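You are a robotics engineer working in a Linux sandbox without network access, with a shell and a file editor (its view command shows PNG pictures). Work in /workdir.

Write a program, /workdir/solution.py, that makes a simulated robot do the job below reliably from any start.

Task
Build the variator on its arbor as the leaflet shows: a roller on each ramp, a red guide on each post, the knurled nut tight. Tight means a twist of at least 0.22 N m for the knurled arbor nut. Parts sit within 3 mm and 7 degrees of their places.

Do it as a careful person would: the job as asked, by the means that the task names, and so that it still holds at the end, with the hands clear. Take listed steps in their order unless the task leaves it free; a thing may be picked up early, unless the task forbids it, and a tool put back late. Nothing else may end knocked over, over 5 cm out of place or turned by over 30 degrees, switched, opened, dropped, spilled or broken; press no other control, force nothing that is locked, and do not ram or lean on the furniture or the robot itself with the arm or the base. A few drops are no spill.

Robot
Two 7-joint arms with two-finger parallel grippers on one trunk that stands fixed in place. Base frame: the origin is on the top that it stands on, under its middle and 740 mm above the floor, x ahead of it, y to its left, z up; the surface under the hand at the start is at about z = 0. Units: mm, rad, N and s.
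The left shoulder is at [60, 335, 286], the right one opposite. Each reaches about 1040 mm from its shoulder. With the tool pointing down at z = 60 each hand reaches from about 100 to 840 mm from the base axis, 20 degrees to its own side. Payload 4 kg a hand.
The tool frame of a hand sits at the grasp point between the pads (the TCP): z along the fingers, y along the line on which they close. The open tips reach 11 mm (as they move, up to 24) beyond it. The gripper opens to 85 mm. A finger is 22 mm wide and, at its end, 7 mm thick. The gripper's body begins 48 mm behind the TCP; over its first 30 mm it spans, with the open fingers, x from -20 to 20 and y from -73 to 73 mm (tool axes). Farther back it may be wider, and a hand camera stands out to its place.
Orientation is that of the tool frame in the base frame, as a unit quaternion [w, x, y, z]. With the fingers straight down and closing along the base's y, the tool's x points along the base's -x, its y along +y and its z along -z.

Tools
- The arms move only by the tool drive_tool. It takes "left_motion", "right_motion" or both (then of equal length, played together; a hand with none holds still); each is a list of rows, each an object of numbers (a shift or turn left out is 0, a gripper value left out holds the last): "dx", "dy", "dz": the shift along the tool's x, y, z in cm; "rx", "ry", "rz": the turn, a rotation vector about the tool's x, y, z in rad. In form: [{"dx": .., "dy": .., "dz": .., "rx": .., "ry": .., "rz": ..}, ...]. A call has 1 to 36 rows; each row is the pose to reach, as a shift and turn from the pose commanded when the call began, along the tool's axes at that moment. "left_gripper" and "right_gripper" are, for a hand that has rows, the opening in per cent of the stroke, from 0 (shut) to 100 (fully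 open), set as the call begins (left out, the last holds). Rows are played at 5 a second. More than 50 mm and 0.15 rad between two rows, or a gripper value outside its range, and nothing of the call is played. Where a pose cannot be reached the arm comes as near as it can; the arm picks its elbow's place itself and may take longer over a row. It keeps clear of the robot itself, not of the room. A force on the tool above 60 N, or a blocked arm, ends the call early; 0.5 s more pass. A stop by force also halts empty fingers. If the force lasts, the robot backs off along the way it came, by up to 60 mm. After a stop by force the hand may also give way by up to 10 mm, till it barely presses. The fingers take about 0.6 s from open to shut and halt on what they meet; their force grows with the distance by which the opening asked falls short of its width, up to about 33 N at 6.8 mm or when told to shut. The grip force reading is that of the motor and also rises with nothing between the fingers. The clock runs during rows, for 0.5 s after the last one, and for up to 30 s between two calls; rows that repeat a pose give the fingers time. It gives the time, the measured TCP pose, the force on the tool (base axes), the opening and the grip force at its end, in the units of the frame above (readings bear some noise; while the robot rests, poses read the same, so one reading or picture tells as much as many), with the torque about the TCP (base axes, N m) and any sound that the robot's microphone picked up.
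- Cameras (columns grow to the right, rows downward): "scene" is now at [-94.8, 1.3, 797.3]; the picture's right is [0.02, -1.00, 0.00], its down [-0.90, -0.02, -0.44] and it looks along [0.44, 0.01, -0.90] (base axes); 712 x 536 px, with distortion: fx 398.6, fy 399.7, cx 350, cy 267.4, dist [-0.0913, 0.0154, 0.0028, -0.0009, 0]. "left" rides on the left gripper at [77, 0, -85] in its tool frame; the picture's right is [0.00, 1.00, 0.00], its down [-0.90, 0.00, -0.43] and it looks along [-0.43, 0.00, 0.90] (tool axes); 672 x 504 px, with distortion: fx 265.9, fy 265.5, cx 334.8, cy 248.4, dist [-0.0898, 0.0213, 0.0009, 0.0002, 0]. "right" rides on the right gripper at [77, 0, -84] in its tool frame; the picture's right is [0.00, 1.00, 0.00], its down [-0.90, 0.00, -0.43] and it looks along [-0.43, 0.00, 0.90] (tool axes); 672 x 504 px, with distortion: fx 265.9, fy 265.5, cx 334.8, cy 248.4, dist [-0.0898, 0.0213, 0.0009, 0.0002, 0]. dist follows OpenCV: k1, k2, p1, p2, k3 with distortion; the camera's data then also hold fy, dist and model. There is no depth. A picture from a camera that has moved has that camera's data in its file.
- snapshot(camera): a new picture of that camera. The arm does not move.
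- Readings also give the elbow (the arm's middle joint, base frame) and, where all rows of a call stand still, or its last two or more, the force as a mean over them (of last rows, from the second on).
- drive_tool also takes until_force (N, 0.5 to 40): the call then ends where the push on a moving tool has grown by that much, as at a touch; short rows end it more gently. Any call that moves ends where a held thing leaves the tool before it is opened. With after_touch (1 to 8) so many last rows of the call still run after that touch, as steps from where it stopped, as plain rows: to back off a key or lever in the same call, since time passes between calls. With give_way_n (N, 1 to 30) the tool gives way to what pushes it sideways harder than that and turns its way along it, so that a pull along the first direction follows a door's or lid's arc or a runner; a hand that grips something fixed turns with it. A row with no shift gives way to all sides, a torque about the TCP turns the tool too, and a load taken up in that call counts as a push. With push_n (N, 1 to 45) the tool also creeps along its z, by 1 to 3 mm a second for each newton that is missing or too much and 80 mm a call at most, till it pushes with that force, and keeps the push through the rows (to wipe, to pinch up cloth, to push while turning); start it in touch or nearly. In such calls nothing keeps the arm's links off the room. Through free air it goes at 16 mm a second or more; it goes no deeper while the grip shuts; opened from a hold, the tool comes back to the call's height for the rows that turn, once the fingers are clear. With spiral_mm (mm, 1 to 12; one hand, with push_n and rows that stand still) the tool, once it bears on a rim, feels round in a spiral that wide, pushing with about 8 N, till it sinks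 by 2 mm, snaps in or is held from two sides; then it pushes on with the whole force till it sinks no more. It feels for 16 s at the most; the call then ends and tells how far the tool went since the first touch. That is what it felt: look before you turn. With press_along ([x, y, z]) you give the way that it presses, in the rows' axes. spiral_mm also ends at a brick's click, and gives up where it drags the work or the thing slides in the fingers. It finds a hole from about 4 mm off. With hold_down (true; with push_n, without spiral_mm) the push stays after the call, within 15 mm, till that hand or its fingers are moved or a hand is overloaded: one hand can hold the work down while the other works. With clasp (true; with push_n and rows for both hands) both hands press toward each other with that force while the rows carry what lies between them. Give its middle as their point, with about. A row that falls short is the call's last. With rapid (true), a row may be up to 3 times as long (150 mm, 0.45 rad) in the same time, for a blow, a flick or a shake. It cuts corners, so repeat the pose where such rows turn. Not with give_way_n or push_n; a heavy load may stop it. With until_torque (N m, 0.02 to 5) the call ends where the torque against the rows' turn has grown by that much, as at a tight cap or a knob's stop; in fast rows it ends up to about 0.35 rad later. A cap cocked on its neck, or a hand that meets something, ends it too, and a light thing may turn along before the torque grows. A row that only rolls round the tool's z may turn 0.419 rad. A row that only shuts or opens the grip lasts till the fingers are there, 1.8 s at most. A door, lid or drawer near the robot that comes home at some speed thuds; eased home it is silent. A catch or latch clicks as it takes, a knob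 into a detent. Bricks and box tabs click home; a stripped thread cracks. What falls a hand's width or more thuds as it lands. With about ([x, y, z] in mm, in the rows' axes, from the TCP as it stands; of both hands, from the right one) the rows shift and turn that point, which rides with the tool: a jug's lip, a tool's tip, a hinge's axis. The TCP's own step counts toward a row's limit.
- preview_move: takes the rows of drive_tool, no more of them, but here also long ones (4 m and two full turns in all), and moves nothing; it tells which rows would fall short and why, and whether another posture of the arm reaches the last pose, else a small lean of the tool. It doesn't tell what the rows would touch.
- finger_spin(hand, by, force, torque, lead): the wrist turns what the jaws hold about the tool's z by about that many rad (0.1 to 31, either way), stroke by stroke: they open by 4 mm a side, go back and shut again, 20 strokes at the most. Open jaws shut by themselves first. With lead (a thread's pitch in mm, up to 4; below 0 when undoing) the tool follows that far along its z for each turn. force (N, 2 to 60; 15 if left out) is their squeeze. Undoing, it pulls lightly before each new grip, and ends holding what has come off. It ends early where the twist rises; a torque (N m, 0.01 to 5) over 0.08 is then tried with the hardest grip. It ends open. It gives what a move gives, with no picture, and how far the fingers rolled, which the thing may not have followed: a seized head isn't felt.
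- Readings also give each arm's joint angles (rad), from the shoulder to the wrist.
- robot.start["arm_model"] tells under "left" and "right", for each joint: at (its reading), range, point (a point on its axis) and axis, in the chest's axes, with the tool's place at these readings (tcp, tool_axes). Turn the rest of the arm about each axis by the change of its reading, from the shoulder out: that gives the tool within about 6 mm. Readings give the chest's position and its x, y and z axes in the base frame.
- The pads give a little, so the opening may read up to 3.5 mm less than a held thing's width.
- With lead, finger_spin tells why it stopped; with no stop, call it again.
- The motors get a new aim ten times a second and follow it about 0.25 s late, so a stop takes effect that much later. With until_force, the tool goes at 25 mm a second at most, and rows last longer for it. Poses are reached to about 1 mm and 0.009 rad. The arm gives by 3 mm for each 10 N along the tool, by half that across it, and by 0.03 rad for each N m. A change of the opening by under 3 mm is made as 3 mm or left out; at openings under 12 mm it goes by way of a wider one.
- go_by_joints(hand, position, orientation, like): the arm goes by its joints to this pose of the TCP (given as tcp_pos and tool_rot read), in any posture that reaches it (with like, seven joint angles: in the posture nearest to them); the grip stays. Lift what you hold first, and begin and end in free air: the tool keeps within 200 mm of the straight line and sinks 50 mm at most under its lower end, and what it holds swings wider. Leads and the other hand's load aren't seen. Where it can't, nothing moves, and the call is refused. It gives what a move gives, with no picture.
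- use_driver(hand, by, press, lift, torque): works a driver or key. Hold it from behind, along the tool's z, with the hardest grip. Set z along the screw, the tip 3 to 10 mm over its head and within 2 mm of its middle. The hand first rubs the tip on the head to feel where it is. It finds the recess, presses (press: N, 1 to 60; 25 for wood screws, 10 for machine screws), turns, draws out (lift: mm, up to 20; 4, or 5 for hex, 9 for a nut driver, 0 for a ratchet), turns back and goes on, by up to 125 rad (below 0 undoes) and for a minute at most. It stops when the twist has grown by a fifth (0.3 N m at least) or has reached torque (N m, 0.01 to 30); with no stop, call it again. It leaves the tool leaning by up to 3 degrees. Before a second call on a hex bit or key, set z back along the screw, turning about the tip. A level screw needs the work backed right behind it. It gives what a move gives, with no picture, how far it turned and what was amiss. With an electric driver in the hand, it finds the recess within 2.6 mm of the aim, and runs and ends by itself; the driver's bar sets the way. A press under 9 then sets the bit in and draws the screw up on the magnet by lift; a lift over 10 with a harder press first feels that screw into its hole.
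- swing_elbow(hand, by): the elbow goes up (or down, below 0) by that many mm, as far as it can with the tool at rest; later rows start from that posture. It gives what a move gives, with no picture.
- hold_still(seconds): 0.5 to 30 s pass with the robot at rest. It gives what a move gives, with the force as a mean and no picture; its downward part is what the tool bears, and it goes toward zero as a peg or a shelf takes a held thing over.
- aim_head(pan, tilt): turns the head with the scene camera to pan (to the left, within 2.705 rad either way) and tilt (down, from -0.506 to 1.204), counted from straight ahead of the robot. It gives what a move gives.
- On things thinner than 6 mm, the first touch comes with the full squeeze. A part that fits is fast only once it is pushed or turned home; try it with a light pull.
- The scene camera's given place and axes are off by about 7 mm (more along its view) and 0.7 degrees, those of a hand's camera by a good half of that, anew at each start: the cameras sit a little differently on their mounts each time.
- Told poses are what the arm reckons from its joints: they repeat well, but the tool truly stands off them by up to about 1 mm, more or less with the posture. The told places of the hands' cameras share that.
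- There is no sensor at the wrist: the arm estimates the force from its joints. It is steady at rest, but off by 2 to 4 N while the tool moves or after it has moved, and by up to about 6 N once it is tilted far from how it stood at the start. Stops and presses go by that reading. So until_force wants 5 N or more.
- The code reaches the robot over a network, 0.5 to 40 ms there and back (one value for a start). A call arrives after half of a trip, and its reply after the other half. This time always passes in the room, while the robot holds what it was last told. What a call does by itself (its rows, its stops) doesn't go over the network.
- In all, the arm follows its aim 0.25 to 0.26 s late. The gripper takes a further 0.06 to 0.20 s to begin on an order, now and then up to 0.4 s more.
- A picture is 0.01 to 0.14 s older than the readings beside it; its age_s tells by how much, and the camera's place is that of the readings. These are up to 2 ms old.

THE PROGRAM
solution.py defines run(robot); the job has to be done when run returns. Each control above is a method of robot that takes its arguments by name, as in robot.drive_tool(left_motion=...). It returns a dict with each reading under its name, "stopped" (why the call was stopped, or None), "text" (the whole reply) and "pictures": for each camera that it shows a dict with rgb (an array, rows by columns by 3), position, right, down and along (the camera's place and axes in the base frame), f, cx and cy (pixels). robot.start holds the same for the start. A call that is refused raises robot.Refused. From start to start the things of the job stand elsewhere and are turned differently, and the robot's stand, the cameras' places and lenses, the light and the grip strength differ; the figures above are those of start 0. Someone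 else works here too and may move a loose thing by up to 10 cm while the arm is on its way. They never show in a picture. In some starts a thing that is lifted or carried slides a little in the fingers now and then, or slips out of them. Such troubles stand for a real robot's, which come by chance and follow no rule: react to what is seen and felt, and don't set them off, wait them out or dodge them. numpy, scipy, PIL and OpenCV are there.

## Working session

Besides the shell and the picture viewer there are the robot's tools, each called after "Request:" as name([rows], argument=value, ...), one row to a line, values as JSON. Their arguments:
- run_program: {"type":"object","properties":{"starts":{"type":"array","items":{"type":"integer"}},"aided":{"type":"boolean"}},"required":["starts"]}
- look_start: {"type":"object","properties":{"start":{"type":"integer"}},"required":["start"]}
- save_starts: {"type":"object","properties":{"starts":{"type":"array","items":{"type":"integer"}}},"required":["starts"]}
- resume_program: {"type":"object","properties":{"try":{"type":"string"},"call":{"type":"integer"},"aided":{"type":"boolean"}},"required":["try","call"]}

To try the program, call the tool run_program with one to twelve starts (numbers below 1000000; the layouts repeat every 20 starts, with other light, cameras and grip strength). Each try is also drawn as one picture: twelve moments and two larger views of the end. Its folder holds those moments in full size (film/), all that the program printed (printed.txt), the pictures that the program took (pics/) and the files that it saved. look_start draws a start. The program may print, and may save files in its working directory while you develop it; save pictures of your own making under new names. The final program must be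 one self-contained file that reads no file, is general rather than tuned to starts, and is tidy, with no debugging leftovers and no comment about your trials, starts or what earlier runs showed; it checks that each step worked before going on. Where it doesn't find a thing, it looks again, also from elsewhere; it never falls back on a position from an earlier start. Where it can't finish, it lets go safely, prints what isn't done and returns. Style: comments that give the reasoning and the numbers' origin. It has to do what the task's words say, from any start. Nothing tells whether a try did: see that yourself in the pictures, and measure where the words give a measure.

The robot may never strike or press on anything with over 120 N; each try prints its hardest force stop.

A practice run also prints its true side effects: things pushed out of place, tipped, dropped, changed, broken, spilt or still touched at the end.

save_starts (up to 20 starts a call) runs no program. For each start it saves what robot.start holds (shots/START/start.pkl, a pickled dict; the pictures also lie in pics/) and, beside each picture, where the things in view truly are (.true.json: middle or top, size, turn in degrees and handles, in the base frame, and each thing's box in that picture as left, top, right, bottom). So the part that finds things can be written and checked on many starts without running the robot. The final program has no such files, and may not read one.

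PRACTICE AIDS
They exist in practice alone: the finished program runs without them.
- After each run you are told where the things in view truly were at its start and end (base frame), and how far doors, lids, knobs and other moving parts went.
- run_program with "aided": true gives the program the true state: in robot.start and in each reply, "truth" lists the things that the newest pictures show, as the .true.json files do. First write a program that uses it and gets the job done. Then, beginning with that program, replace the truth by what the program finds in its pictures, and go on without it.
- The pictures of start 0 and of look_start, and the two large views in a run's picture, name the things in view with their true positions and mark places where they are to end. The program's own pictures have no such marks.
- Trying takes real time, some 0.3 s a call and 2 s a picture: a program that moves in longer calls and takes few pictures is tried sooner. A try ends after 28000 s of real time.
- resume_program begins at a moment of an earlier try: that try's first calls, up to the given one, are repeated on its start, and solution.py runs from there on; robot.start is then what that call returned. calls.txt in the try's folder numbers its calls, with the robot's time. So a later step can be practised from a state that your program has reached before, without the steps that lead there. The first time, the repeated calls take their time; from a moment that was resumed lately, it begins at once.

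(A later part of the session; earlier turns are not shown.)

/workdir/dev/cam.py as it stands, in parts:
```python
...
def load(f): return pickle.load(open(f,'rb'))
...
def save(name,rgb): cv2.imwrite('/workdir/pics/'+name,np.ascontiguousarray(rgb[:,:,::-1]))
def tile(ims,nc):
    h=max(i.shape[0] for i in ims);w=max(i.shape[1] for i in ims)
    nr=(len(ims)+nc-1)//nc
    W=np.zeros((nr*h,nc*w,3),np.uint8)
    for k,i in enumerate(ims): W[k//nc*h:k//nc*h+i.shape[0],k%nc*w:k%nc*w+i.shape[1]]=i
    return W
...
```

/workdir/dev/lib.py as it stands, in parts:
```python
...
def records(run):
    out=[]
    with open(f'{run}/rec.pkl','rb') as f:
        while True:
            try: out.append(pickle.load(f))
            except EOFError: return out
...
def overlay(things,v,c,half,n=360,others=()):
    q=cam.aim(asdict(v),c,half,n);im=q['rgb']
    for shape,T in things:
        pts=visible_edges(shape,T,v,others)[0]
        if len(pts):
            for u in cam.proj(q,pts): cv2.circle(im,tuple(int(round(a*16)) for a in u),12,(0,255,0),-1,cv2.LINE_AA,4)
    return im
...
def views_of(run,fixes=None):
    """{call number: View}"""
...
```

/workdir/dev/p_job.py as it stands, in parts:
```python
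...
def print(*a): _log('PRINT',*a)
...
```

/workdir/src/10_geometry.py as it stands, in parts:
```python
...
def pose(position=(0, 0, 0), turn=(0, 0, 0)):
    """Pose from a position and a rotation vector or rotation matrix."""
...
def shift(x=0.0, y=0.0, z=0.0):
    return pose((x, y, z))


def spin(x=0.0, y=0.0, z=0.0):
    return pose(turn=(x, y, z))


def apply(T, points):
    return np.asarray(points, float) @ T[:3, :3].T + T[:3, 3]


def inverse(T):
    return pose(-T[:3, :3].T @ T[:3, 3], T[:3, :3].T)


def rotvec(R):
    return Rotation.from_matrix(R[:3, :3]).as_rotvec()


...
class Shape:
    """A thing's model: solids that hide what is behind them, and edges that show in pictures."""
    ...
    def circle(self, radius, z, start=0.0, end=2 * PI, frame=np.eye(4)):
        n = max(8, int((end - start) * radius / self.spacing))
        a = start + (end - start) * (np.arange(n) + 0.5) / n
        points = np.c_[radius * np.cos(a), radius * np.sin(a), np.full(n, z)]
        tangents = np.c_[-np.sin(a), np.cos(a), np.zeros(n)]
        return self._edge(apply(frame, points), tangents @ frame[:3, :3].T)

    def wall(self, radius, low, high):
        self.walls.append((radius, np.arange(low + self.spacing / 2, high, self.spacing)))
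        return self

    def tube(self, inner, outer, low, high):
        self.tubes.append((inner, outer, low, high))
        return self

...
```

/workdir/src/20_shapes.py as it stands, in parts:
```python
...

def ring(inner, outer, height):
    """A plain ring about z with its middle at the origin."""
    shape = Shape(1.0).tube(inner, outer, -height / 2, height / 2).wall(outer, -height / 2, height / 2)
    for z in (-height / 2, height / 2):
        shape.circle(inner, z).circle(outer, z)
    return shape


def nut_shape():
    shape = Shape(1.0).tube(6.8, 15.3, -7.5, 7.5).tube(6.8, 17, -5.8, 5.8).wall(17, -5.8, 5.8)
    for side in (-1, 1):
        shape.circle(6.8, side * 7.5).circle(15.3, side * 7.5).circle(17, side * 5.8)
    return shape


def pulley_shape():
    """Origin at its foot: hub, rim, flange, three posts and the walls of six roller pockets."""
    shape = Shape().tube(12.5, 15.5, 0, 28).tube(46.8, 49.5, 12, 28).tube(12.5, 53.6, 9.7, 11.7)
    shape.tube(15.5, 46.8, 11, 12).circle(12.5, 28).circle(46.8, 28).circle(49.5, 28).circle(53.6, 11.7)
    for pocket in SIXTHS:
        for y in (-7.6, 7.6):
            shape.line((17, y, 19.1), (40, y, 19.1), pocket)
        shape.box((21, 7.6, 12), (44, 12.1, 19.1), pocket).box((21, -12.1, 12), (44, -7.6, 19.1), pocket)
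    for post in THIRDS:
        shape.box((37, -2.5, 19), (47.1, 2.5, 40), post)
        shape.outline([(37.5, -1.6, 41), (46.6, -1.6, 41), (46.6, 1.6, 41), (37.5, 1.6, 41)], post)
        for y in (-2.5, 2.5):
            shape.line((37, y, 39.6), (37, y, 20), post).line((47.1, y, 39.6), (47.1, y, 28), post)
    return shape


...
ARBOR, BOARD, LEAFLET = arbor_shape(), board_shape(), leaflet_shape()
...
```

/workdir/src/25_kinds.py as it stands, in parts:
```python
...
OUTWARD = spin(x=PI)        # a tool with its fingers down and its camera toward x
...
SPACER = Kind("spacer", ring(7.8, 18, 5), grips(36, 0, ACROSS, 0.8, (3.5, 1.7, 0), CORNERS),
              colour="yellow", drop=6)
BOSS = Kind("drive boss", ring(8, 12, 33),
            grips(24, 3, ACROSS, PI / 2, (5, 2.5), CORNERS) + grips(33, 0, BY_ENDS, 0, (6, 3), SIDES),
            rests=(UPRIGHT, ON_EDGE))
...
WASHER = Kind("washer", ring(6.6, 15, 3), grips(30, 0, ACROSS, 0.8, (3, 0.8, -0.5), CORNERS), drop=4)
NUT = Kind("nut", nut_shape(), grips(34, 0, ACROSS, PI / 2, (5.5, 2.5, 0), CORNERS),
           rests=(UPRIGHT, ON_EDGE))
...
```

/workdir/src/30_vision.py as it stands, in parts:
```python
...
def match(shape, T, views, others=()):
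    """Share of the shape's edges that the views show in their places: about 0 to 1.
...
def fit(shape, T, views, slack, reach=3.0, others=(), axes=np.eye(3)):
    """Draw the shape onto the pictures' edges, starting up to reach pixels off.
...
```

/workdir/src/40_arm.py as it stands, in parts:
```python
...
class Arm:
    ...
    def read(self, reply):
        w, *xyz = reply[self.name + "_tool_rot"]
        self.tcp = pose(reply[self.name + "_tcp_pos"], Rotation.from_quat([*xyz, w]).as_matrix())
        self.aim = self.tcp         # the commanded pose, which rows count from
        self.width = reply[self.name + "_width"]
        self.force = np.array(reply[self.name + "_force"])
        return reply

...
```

```bash
cd /workdir && grep -v "     alt" runs/011_start0/log.txt | cut -c1-330 | head -120
```

```text
[27 34s] right fix [-0.35  0.56  1.64] [-0.46  0.51  0.1 ] arbor [360.01  89.62  -0.22] -0.10593786735035104
[68 72s] left fix [-2.31 -1.85  6.38] [-0.89 -0.27  0.19] arbor [360.52  90.    -0.31] -0.20785520636277596
[83 87s] CHECKPOINT 0 missing [] cpu 70
[92 122s] FOUND spacer [265.53 230.01  22.37] tilt 0 yaw -94.6 m 0.77 true-est [-0.53 -0.01  0.63] tilt 0 yaw -90.0
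[92 122s]   plan left cost 2.1 span 36 seat rise 4.5 lean 0.26
[95 125s]   hover [-0.19  0.35 -0.38] score 0.68
[98 129s]   grip [ 0.07 -0.17  0.15] width 35.2 36 [0.6 0.8 0.6]
[100 131s]   load 0.54 [-0.68 -0.23  0.18] [-0.07 -0.63  0.12] w 35.2
[103 134s]   load 0.48 [-0.43  0.31  0.31] [ 0.03  1.05 -0.06] w 34.8
[103 134s]   arbor [-0.35 -0.07 -0.15] 0.82
[103 134s]   put seat [360.17  89.93  58.55] rise 4.5 lean 0.27
[105 138s]   down False [-0.73  0.63 -0.41] [-1.6  0.5  1.4]
[117 147s] FOUND spacer [361.15  89.41  55.67] tilt 0 yaw -42.5 m 0.80 true-est [-1.15  0.59 -0.67] tilt 0 yaw -104.0
[117 147s]   seat off [ 0.98 -0.52  1.63] angle 0.0
[117 147s] CHECKPOINT 1 missing [] cpu 73
[126 152s] FOUND drive boss [188.49  65.24  16.22] tilt 0 yaw -69.1 m 0.59 true-est [-0.49  0.76  0.78] tilt 0 yaw 124.0
[126 152s]   plan left cost 0.2 span 24 seat rise 0.0 lean 0.26
[129 155s]   hover [ 0.25  0.78 -0.3 ] score 0.49
[132 159s]   grip [ 0.62  0.11 -0.11] width 24.1 24 [1.2 0.  1.8]
[134 161s]   load 0.48 [-4.65 -0.15  4.89] [-0.22  5.08  0.45] w 24.1
[137 163s]   load 0.58 [-0.25  0.13 -0.35] [-0.01  1.68  0.03] w 24.1
[137 163s]   arbor [ 0.18 -0.13  0.16] 0.82
[137 163s]   put seat [360.35  89.81  73.21] rise 0.0 lean 0.33
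[139 166s]    stop: drive_tool stopped in row 6 (left hand): the force on the tool changed by as much as was asked; the commanded pose now lies on the row's line, as far along as the tool got
[139 166s]   down True [ 0.7  -0.4  50.62] [ 1.4 -0.8  0.5]
[140 179s]    stop: drive_tool stopped in row 1 (left hand): it sank and bears again, or is held from two sides; the commanded pose is now the measured one
[140 179s]   spiral [-5.1   1.5  27.22] [0.8 0.8 0.7] time_s: 179.1
left_tcp_pos: [367.7, 87.9, 124.1]
left_tool_rot: [-0.022, 0.982, -0.124, -0.138]
left_force: [0.8, 0.8, 0.7]
left_mean force: [-0.69, 0.54, 7.63]
left_moment: [0.02, 0.05, 0.03]
left_width: 23.7
left_grasp_force: 33.0
left_joint angles: [0.475, 0.616, -0.185, 1.695, 0.01, 1.103, -0.394]
left_elbow: [278.0, 223.9, 629.8]
right_tcp_pos: [310.4, -580.1, 285.9]
right_tool_rot: [0.001, 0
[141 190s]    stop: drive_tool stopped in row 1 (left hand): it sank and bears again, or is held from two sides; the commanded pose is now the measured one
[141 190s]   spiral [-6.2   1.9  -3.68] [ 0.6 -0.4  1.8] time_s: 189.9
left_tcp_pos: [366.6, 88.3, 93.2]
left_tool_rot: [-0.018, 0.983, -0.125, -0.13]
left_force: [0.6, -0.4, 1.8]
left_mean force: [-1.34, 0.68, 6.64]
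left_moment: [-0.07, 0.07, 0.05]
left_width: 23.7
left_grasp_force: 32.5
left_joint angles: [0.478, 0.654, -0.178, 1.747, 0.017, 0.995, -0.394]
left_elbow: [288.8, 217.0, 619.9]
right_tcp_pos: [310.4, -580.1, 285.9]
right_tool_rot: [0.001, 
[153 199s] FOUND drive boss [360.37  90.18  72.35] tilt 0 yaw -26.8 m 0.71 true-est [-0.37 -0.18  1.65] tilt 0 yaw 153.0
[153 199s]   seat off [ 0.02  0.37 -0.86] angle 0.0
[153 199s] CHECKPOINT 2 missing [] cpu 76
[162 205s] FOUND pulley [395.99 280.03  12.56] tilt 0 yaw -0.1 m 0.81 true-est [-0.99 -0.03  0.44] tilt 0 yaw -90.0
[162 205s]   plan left cost 0.2 span 31 seat rise 0.0 lean 0.00
[165 209s]   hover [-0.29 -0.22  0.13] score 0.77
[168 213s]   grip [ 0.1  -0.31 -0.22] width 32.0 31 [ 1.3 -1.2  0.4]
[170 214s]   load 0.78 [-0.34 -0.15  0.11] [-0.05  0.28  0.15] w 32.0
[173 217s]   load 0.75 [ 0.41 -0.21 -0.24] [-0.06 -0.16 -0.03] w 32.0
[173 217s]   arbor [-0.09 -0.28  0.21] 0.76
[173 217s]   put seat [360.27  89.52  56.91] rise 0.0 lean 0.00
[175 222s]   down False [0.55 0.13 1.01] [0.3 0.3 0.8]
[187 231s] FOUND pulley [360.35  89.64  57.52] tilt 0 yaw -0.1 m 0.83 true-est [-0.35  0.36  0.48] tilt 0 yaw -90.0
[187 231s]   seat off [0.08 0.11 0.61] angle 0.0
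[187 231s] CHECKPOINT 3 missing [] cpu 82
[196 239s] FOUND roller [ 310.41 -150.41   21.19] tilt 90 yaw -1.4 m 0.63 
[196 239s]   plan left cost 2.3 span 14 seat rise 4.5 lean 0.00
[199 242s]   hover [-0.06  0.15  0.04] score 0.53
[202 246s]   grip [ 0.15 -0.14  0.38] width 14.0 14 [ 1.  -0.7  2.3]
[204 247s]   load 0.46 [-0.24 -0.2  -0.04] [-0.03 -0.   -0.02] w 14.0
[207 250s]   load 0.34 [ 0.62 -0.    0.04] [ 0.01 -0.    0.12] w 14.0
[207 250s]   arbor [0.64 0.21 0.09] 0.75
[207 250s]   pulley [-0.68 -0.62 -0.02] [-0.    0.    0.06] 0.73
[207 250s]   put seat [360.3   63.23  83.09] rise 4.5 lean 0.00
[209 254s]   down False [-0.29 -0.97 -0.76] [-0.6 -0.3  0.8]
[221 262s] FOUND roller [360.57  64.34  77.51] tilt 90 yaw 179.9 m 0.50 
[221 262s]   seat off [ 0.27  1.11 -1.08] angle 0.1
[221 262s] CHECKPOINT 4 missing [] cpu 86
[230 268s] FOUND roller [ 255.36 -150.25   20.76] tilt 90 yaw 179.8 m 0.61 
[230 268s]   plan left cost 2.6 span 14 seat rise 4.5 lean 0.00
[233 271s]   hover [0.36 0.16 0.05] score 0.51
[236 274s]   grip [0.14 0.29 0.21] width 14.0 14 [1.6 1.  0.6]
[238 276s]   load 0.43 [-0.34 -0.17 -0.04] [-0.03  0.   -0.1 ] w 14.0
[241 280s]   load 0.32 [ 0.14 -0.05 -0.02] [ 0.02 -0.   -0.04] w 14.0
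[241 280s]   arbor [ 0.28  0.18 -0.34] 0.79
[241 280s]   pulley [-0.56 -0.08  0.13] [ 0.   -0.   -0.07] 0.83
[241 280s]   put seat [337.48  76.36  82.88] rise 4.5 lean 0.00
[243 284s]   down False [-0.29  0.42  0.08] [0.1 0.1 0.4]
[255 293s] FOUND roller [338.7   76.68  76.98] tilt 90 yaw -60.2 m 0.51 
[255 293s]   seat off [ 1.22  0.33 -1.4 ] angle 0.1
[255 293s] CHECKPOINT 5 missing [] cpu 89
[264 299s] FOUND roller [255.51 -95.44  20.85] tilt 90 yaw -179.6 m 0.55 
[264 299s]   plan left cost 2.3 span 14 seat rise 4.5 lean 0.00
[267 302s]   hover [-0.03  0.53  0.05] score 0.54
[270 306s]   grip [0.22 0.01 0.52] width 14.0 14 [2.7 0.1 2. ]
[272 307s]   load 0.23 [-6.06  0.07  6.83] [  0.02 -18.     0.07] w 14.0
[275 311s]   load 0.42 [ 0.38 -0.03  0.03] [ 0.01 -0.   -0.01] w 14.0
[275 311s]   arbor [-0.68 -0.22  0.35] 0.79
[275 311s]   pulley [1.15 0.71 0.07] [ 0.  -0.  -0.2] 0.81
[275 311s]   put seat [382.94  76.74  82.56] rise 3.75 lean 0.08
[277 315s]   down False [-0.6   0.37  0.16] [1.  0.  0.6]
[289 323s] FOUND roller [381.92  74.08  79.97] tilt 43 yaw 57.7 m 0.68 
[289 323s]   seat off [-1.02 -2.66  1.17] angle 46.6
[289 323s] Traceback (most recent call last):
  File "solution.py", line 1612, in run
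    try: _run(robot)
         ~~~~^^^^^^^
  File "solution.py", line 1557, in run
    job.fit_part(part)
    ~~~~~~~~~~~~^^^^^^
  File "solution.py", line 1541, in fit_part
    raise RuntimeError("not seated")
RuntimeError: not seated
```

```bash
cd /workdir && cat >> dev/lib.py <<'E'
def states(run):
    out=[]
    with open(f'{run}/states.pkl','rb') as f:
        while True:
            try: out.append(pickle.load(f))
            except EOFError: return out
def run_views(run):
    f=states(run)[0]['fix'];return views_of(run,dict(left=f[0],right=f[1]))
def crop(v,half=30,n=400,z=25,things=()):
    return overlay(things,v,apply(v.hand[0][1],(0,0,z)),half,n)
E
cat > /tmp/v.py <<'E'
exec(open('/workdir/dev/lib.py').read())
V=run_views(sys.argv[1]);half=float(sys.argv[2])
cam.save('a.png',cam.tile([crop(V[int(n)],half,330) for n in sys.argv[3:]],4))
E
python /tmp/v.py runs/011_start0 32 100 134 137 142 204 207 210 272 275 278 238 244; grep -A4 -E "^\[(134|272|204) " runs/011_start0/log.txt | grep -E "^\[(134|272|204) " | cut -c1-120
```

```text
[134 161s]      alt 0.54 [-4.65 -0.15  4.89] [-0.22  5.08  0.45]
[134 161s]      alt 0.48 [-3.17 -0.15  2.57] [-0.26 -2.1   0.44]
[134 161s]      alt 0.53 [-4.93 -0.15  5.16] [-0.23  7.07  0.46]
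[134 161s]   load 0.48 [-4.65 -0.15  4.89] [-0.22  5.08  0.45] w 24.1
[204 247s]      alt 0.36 [-5.17 -0.05  8.4 ] [ 0.02  6.   -0.02]
[204 247s]      alt 0.35 [-4.89 -0.06  7.95] [ 0.02 -0.   -0.02]
[204 247s]      alt 0.39 [-3.25 -0.15  4.91] [ 0.02 11.99 -0.12]
[204 247s]   load 0.46 [-0.24 -0.2  -0.04] [-0.03 -0.   -0.02] w 14.0
[272 307s]      alt 0.13 [-0.18  0.    0.36] [  0.   -24.02   0.05]
[272 307s]      alt 0.26 [-6.06  0.07  6.83] [  0.02 -18.     0.07]
[272 307s]      alt 0.13 [ 1.71  0.   -2.03] [-0.   -6.01  0.02]
[272 307s]   load 0.23 [-6.06  0.07  6.83] [  0.02 -18.     0.07] w 14.0
```

View /workdir/pics/a.png

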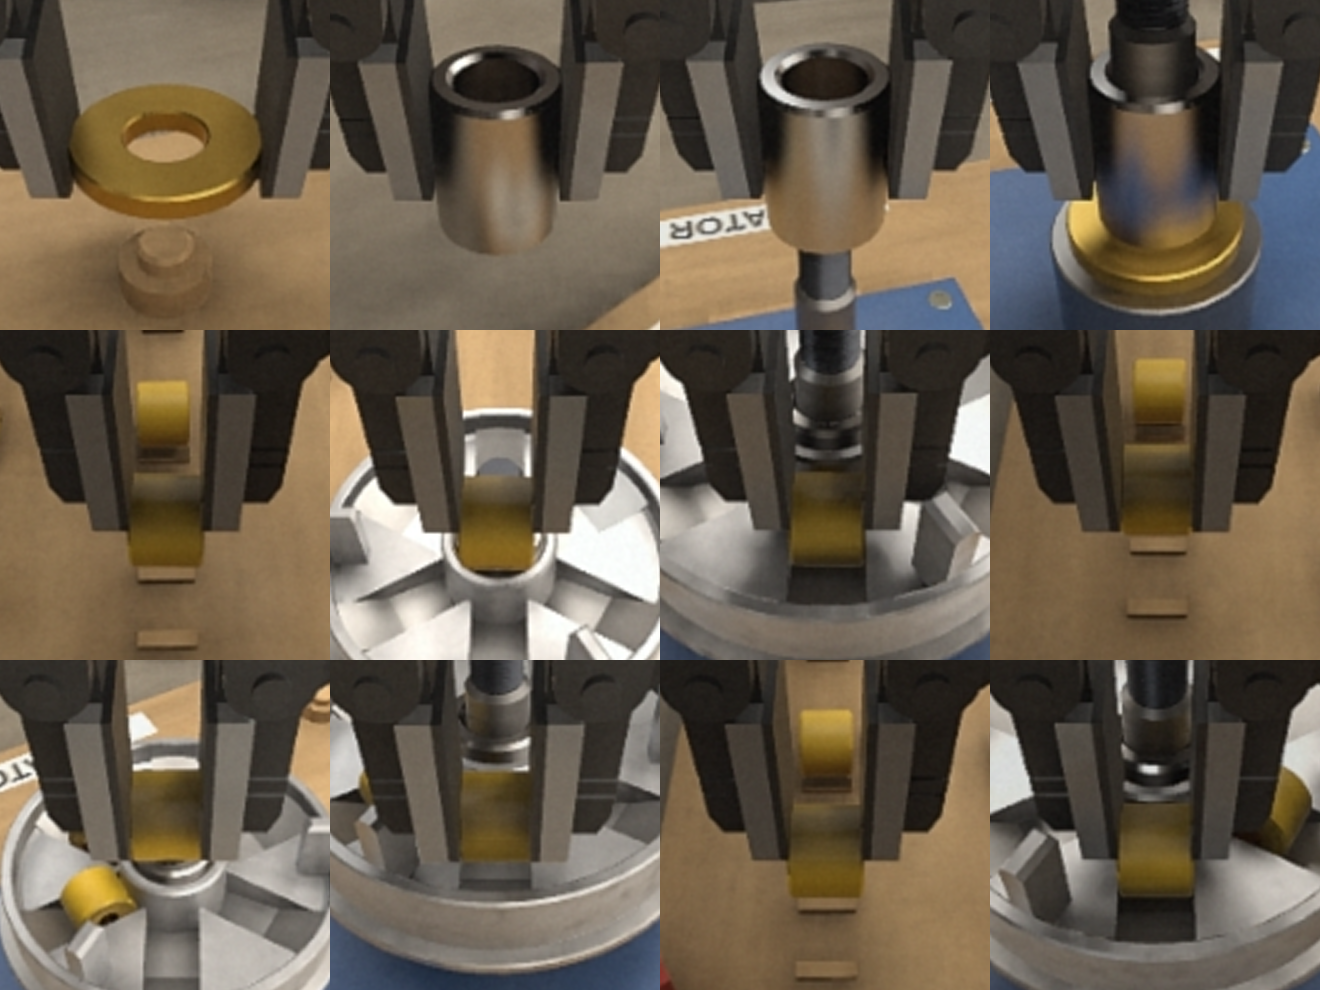

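```bash
cd /workdir && cat > /tmp/t9.py <<'E'
exec(open('/workdir/dev/lib.py').read())
R=records(sys.argv[1]);h=sys.argv[2];a,b=map(int,sys.argv[3:5])
def P(r):
    w,*q=r[h+'_tool_rot'];return pose(r[h+'_tcp_pos'],Rotation.from_quat([*q,w]).as_matrix())
cmd=P(R[0][2]);o=[]
for n,(name,kw,r) in enumerate(R):
    if name=='drive_tool' and h+'_motion' in kw:
        row=kw[h+'_motion'][-1];new=cmd@pose([10*row['d'+k] for k in 'xyz'],[row['r'+k] for k in 'xyz']);d=new[:3,3]-cmd[:3,3];cmd=new
        if r['stopped']: cmd=P(r)
        if a<=n<=b: print(n,len(kw[h+'_motion']),d.round(0),'err',P(r)[:3,3]-cmd[:3,3],(rotvec(P(r)@inverse(cmd))*1000).round(0),'F' if 'until_force' in kw else '','STOP' if r['stopped'] else '')
E
python /tmp/t9.py runs/011_start0 left 163 246
cat > /tmp/v2.py <<'E'
exec(open('/workdir/dev/lib.py').read())
run='runs/011_start0';V=run_views(run);S=states(run)
ims=[]
for n,k,T in((142,BOSS,pose((360.4,89.9,73.3))),(106,SPACER,pose((360.2,89.9,58.3)))):
    T=fit(k.shape,T,[V[n]],(1,1,0.1,0.02,0.02,0));print(T[:3,3])
    ims+=[overlay([],V[n],T[:3,3],22,600),overlay([(k.shape,T)],V[n],T[:3,3],22,600)]
cam.save('a.png',cam.tile(ims,2))
E
python /tmp/v2.py
```

```text
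164 7 [ -7. -55. -24.] err [-0.33 -0.44  0.33] [ 2. -4.  3.]  
166 3 [-0.  0. -5.] err [ 0.42 -0.54 -0.19] [ 3. -4.  3.]  
167 5 [ -0.   0. -18.] err [-0.79 -0.54 -0.38] [ 3. -4.  3.] F 
168 1 [0. 0. 0.] err [-0.09 -0.24 -0.48] [ 3. -4.  3.]  
169 7 [ 0.  0. 28.] err [-0.09 -0.18 -0.18] [ 3. -4.  3.]  
172 8 [ -35. -190.   81.] err [-0.61 -0.28 -0.54] [ 2. -4.  2.]  
174 3 [-0. -0. -4.] err [-0.41  0.06 -0.46] [ 3. -3. -0.]  
175 16 [ -0.  -0. -61.] err [0.33 0.07 0.45] [ 3. -3. -1.] F 
177 1 [0. 0. 0.] err [ 0.13  0.27 -0.25] [ 3. -3. -1.]  
178 11 [ 0.  0. 65.] err [-0.38 -0.33  0.06] [ 1. -4. -1.]  
180 4 [-54. -27. -24.] err [-0.89  0.01 -0.42] [ 2. -4.  2.]  
183 4 [-4. 74. -0.] err [-0.44  0.42 -0.93] [-1. -1.  4.]  
186 4 [73. 11. -0.] err [ 0.4   0.55 -0.52] [-1. -0.  3.]  
189 9 [ -29. -251.  -56.] err [ 0.04 -0.41 -0.98] [ 6. -0.  2.]  
192 4 [-71.  20.   0.] err [ 0.77  0.25 -0.8 ] [-1. -2.  1.]  
195 4 [-26. -70.   0.] err [-0.06  0.12 -1.58] [ 1. -0.  1.]  
198 7 [ 61.   7. -15.] err [ 0.37  0.37 -0.46] [-2.  3.  6.]  
200 3 [-0.  0. -5.] err [ 0.25 -0.27 -0.04] [-1. -4.  4.]  
201 5 [  0.   0. -18.] err [ 0.34  0.06 -0.59] [-2. -4.  4.] F 
202 1 [0. 0. 0.] err [ 0.44 -0.04 -0.39] [-2. -4.  4.]  
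203 7 [ 0. -0. 28.] err [0.74 0.06 0.11] [-4. -4.  4.]  
206 8 [ 50. 213.  82.] err [-0.08  0.68 -0.19] [-1. -1. -1.]  
208 3 [-0. -0. -4.] err [-0.43  0.14 -0.16] [-3. -2. -3.]  
209 11 [  0.   0. -44.] err [-0.43 -0.5  -1.04] [-3. -2. -3.] F 
211 1 [0. 0. 0.] err [-0.23 -0.2   0.36] [-3. -2.  5.]  
212 9 [ 0. -0. 52.] err [0.23 0.37 0.07] [-3. -2.  5.]  
214 4 [ 51.  28. -16.] err [-0.1   0.93  0.06] [-3. -0.  4.]  
217 4 [-62.  42.   0.] err [ 0.22  0.28 -0.12] [-4. -2.  5.]  
220 4 [-48. -57.  -0.] err [-0.3  -0.07 -0.78] [-3. -1.  3.]  
223 8 [ -93. -189.  -62.] err [-0.29 -0.12 -0.96] [ 4. -1.  1.]  
226 4 [69. 30.  1.] err [ 0.6   0.11 -0.98] [-3. -0.  2.]  
229 4 [ 36. -65.   0.] err [ 0.38  0.11 -1.65] [-0.  1. -0.]  
232 5 [-60.  -3. -15.] err [ 0.34 -0.12 -0.37] [-4. -2.  1.]  
234 3 [ 0.  0. -5.] err [ 0.17 -0.13 -0.65] [-3. -2. -1.]  
235 5 [  0.   0. -18.] err [ 0.06  0.22 -0.91] [-6. -2. -1.] F 
236 1 [0. 0. 0.] err [ 0.46  0.22 -0.61] [-6. -2. -1.]  
237 7 [ 0. -0. 28.] err [ 0.54  0.17 -0.21] [-4. -1. -1.]  
240 11 [ 85. 224.  83.] err [ 0.27 -0.13  0.26] [2. 0. 6.]  
242 3 [-0.  1. -5.] err [-0.84 -0.03 -0.34] [ 6. -4.  1.]  
243 11 [  0.  -0. -44.] err [-0.2   0.46  0.02] [-3. -5.  3.] F 
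245 1 [0. 0. 0.] err [-0.1   0.36  0.12] [-3. -5.  3.]  
246 9 [ 0.  0. 52.] err [-0.03  0.55  0.11] [-3. -5.  3.]  
[359.3   90.16  73.3 ]
[360.04  90.12  58.26]
```

View /workdir/pics/a.png

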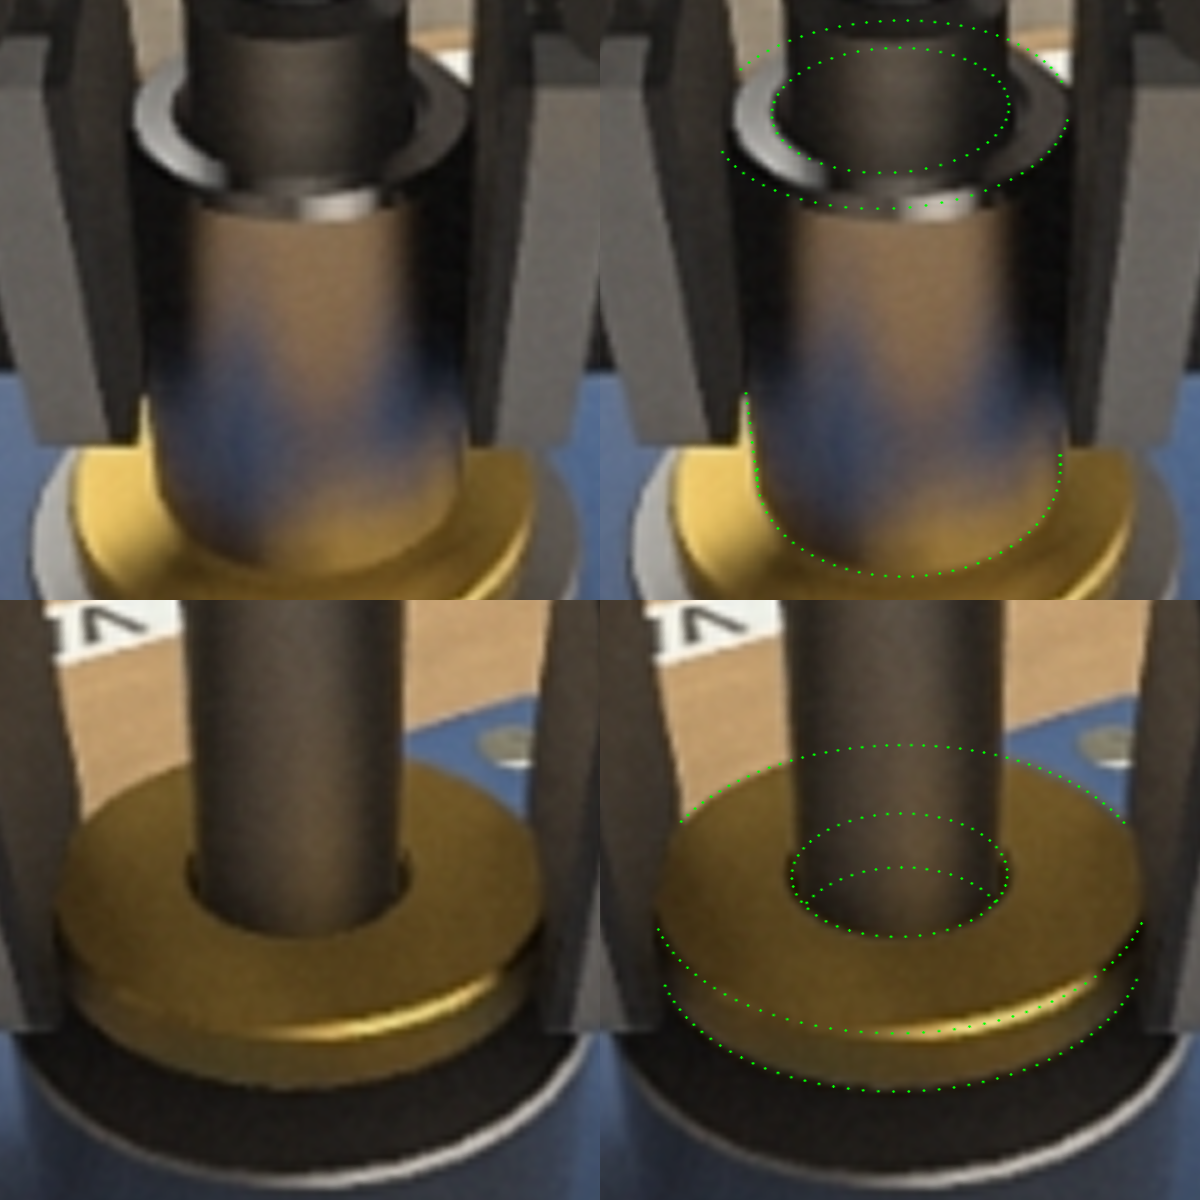

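```bash
cd /workdir && python - <<'E'
p='/workdir/src/20_shapes.py';s=open(p).read()
a=s.index("def ring(");b=s.index("def pulley_shape")
s=s[:a]+'''def ring(inner, outer, height, bevel=0.0):
    """A ring about z with its middle at the origin; its outer edges may be bevelled."""
    top = height / 2
    shape = Shape(1.0).tube(inner, outer, bevel - top, top - bevel).wall(outer, bevel - top, top - bevel)
    if bevel:
        shape.tube(inner, outer - bevel, -top, top).circle(outer, top - bevel).circle(outer, bevel - top)
    for z in (-top, top):
        shape.circle(inner, z).circle(outer - bevel, z)
    return shape


'''+s[b:]
open(p,'w').write(s)
p='/workdir/src/25_kinds.py';s=open(p).read()
s=s.replace("nut_shape()","ring(6.8, 17, 15, 1.7)")
open(p,'w').write(s)
E
cat > /tmp/t10.py <<'E'
exec(open('/workdir/dev/lib.py').read())
run='runs/011_start0';V=run_views(run)
vs=[V[n] for n in V if 117<n<=126];vs2=[V[n] for n in V if 145<n<=153]
for inner in (8,8.4,8.8,9.1):
  for c in (0,0.6,0.9,1.2):
    sh=ring(inner,12,33,c);T=fit(sh,pose((188.3,65.7,16.3)),vs,(2,2,2,0,0,0));T2=fit(sh,pose((360.4,89.9,73.3)),vs2,(2,2,2,0,0,0),others=[(ARBOR,pose((360.4,89.9,-.3)))])
    H=fit(sh,V[137].hand[0][1]@shift(z=22)@OUTWARD@spin(y=-0.26),[V[137]],(3,1,3,0.01,0.3,0.01),5)
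    print(inner,c,T[:3,3],'%.2f'%match(sh,T,vs),T2[:3,3],'%.2f'%match(sh,T2,vs2,[(ARBOR,pose((360.4,89.9,-.3)))]),(inverse(V[137].hand[0][1])@H)[:3,3],'%.2f'%match(sh,H,[V[137]]))
E
python /tmp/t10.py
```

```text
8 0 [188.49  65.24  16.23] 0.58 [360.36  90.2   72.53] 0.68 [-2.05 -0.04 23.03] 0.50
8 0.6 [188.53  65.28  16.89] 0.58 [360.46  90.12  73.31] 0.70 [-2.48 -0.03 24.13] 0.52
8 0.9 [188.48  65.2   17.2 ] 0.58 [360.51  90.06  73.87] 0.69 [-2.02 -0.05 23.68] 0.53
8 1.2 [188.5   65.08  17.42] 0.58 [360.49  90.05  73.69] 0.66 [-1.59 -0.05 23.3 ] 0.50
8.4 0 [188.46  65.28  16.38] 0.55 [360.51  90.18  73.14] 0.68 [-2.37  0.12 23.44] 0.44
8.4 0.6 [188.46  65.24  17.06] 0.57 [360.53  90.12  73.62] 0.72 [-2.67 -0.01 24.36] 0.49
8.4 0.9 [188.42  65.15  17.29] 0.58 [360.57  90.07  73.95] 0.71 [-2.13 -0.02 23.85] 0.51
8.4 1.2 [188.45  65.06  17.46] 0.59 [360.59  90.06  73.9 ] 0.68 [-1.79  0.   23.59] 0.50
8.8 0 [188.38  65.22  16.52] 0.55 [360.56  90.14  73.49] 0.67 [-3.37  0.32 25.53] 0.44
8.8 0.6 [188.37  65.25  17.04] 0.58 [360.55  90.1   74.02] 0.71 [-2.61 -0.01 24.26] 0.47
8.8 0.9 [188.37  65.18  17.25] 0.59 [360.57  90.05  74.14] 0.70 [-2.12 -0.03 23.8 ] 0.48
8.8 1.2 [188.41  65.11  17.43] 0.60 [360.59  90.05  74.1 ] 0.68 [-1.85  0.02 23.69] 0.47
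9.1 0 [188.4   65.23  16.32] 0.53 [360.45  90.19  73.03] 0.62 [-3.52  0.36 25.82] 0.41
9.1 0.6 [188.37  65.35  16.92] 0.56 [360.48  90.12  73.89] 0.68 [-2.5   0.08 24.34] 0.36
9.1 0.9 [188.36  65.24  17.19] 0.58 [360.5   90.09  74.05] 0.67 [-2.16 -0.03 23.88] 0.46
9.1 1.2 [188.41  65.15  17.39] 0.59 [360.49  90.1   73.93] 0.64 [-1.65  0.07 23.61] 0.29
```

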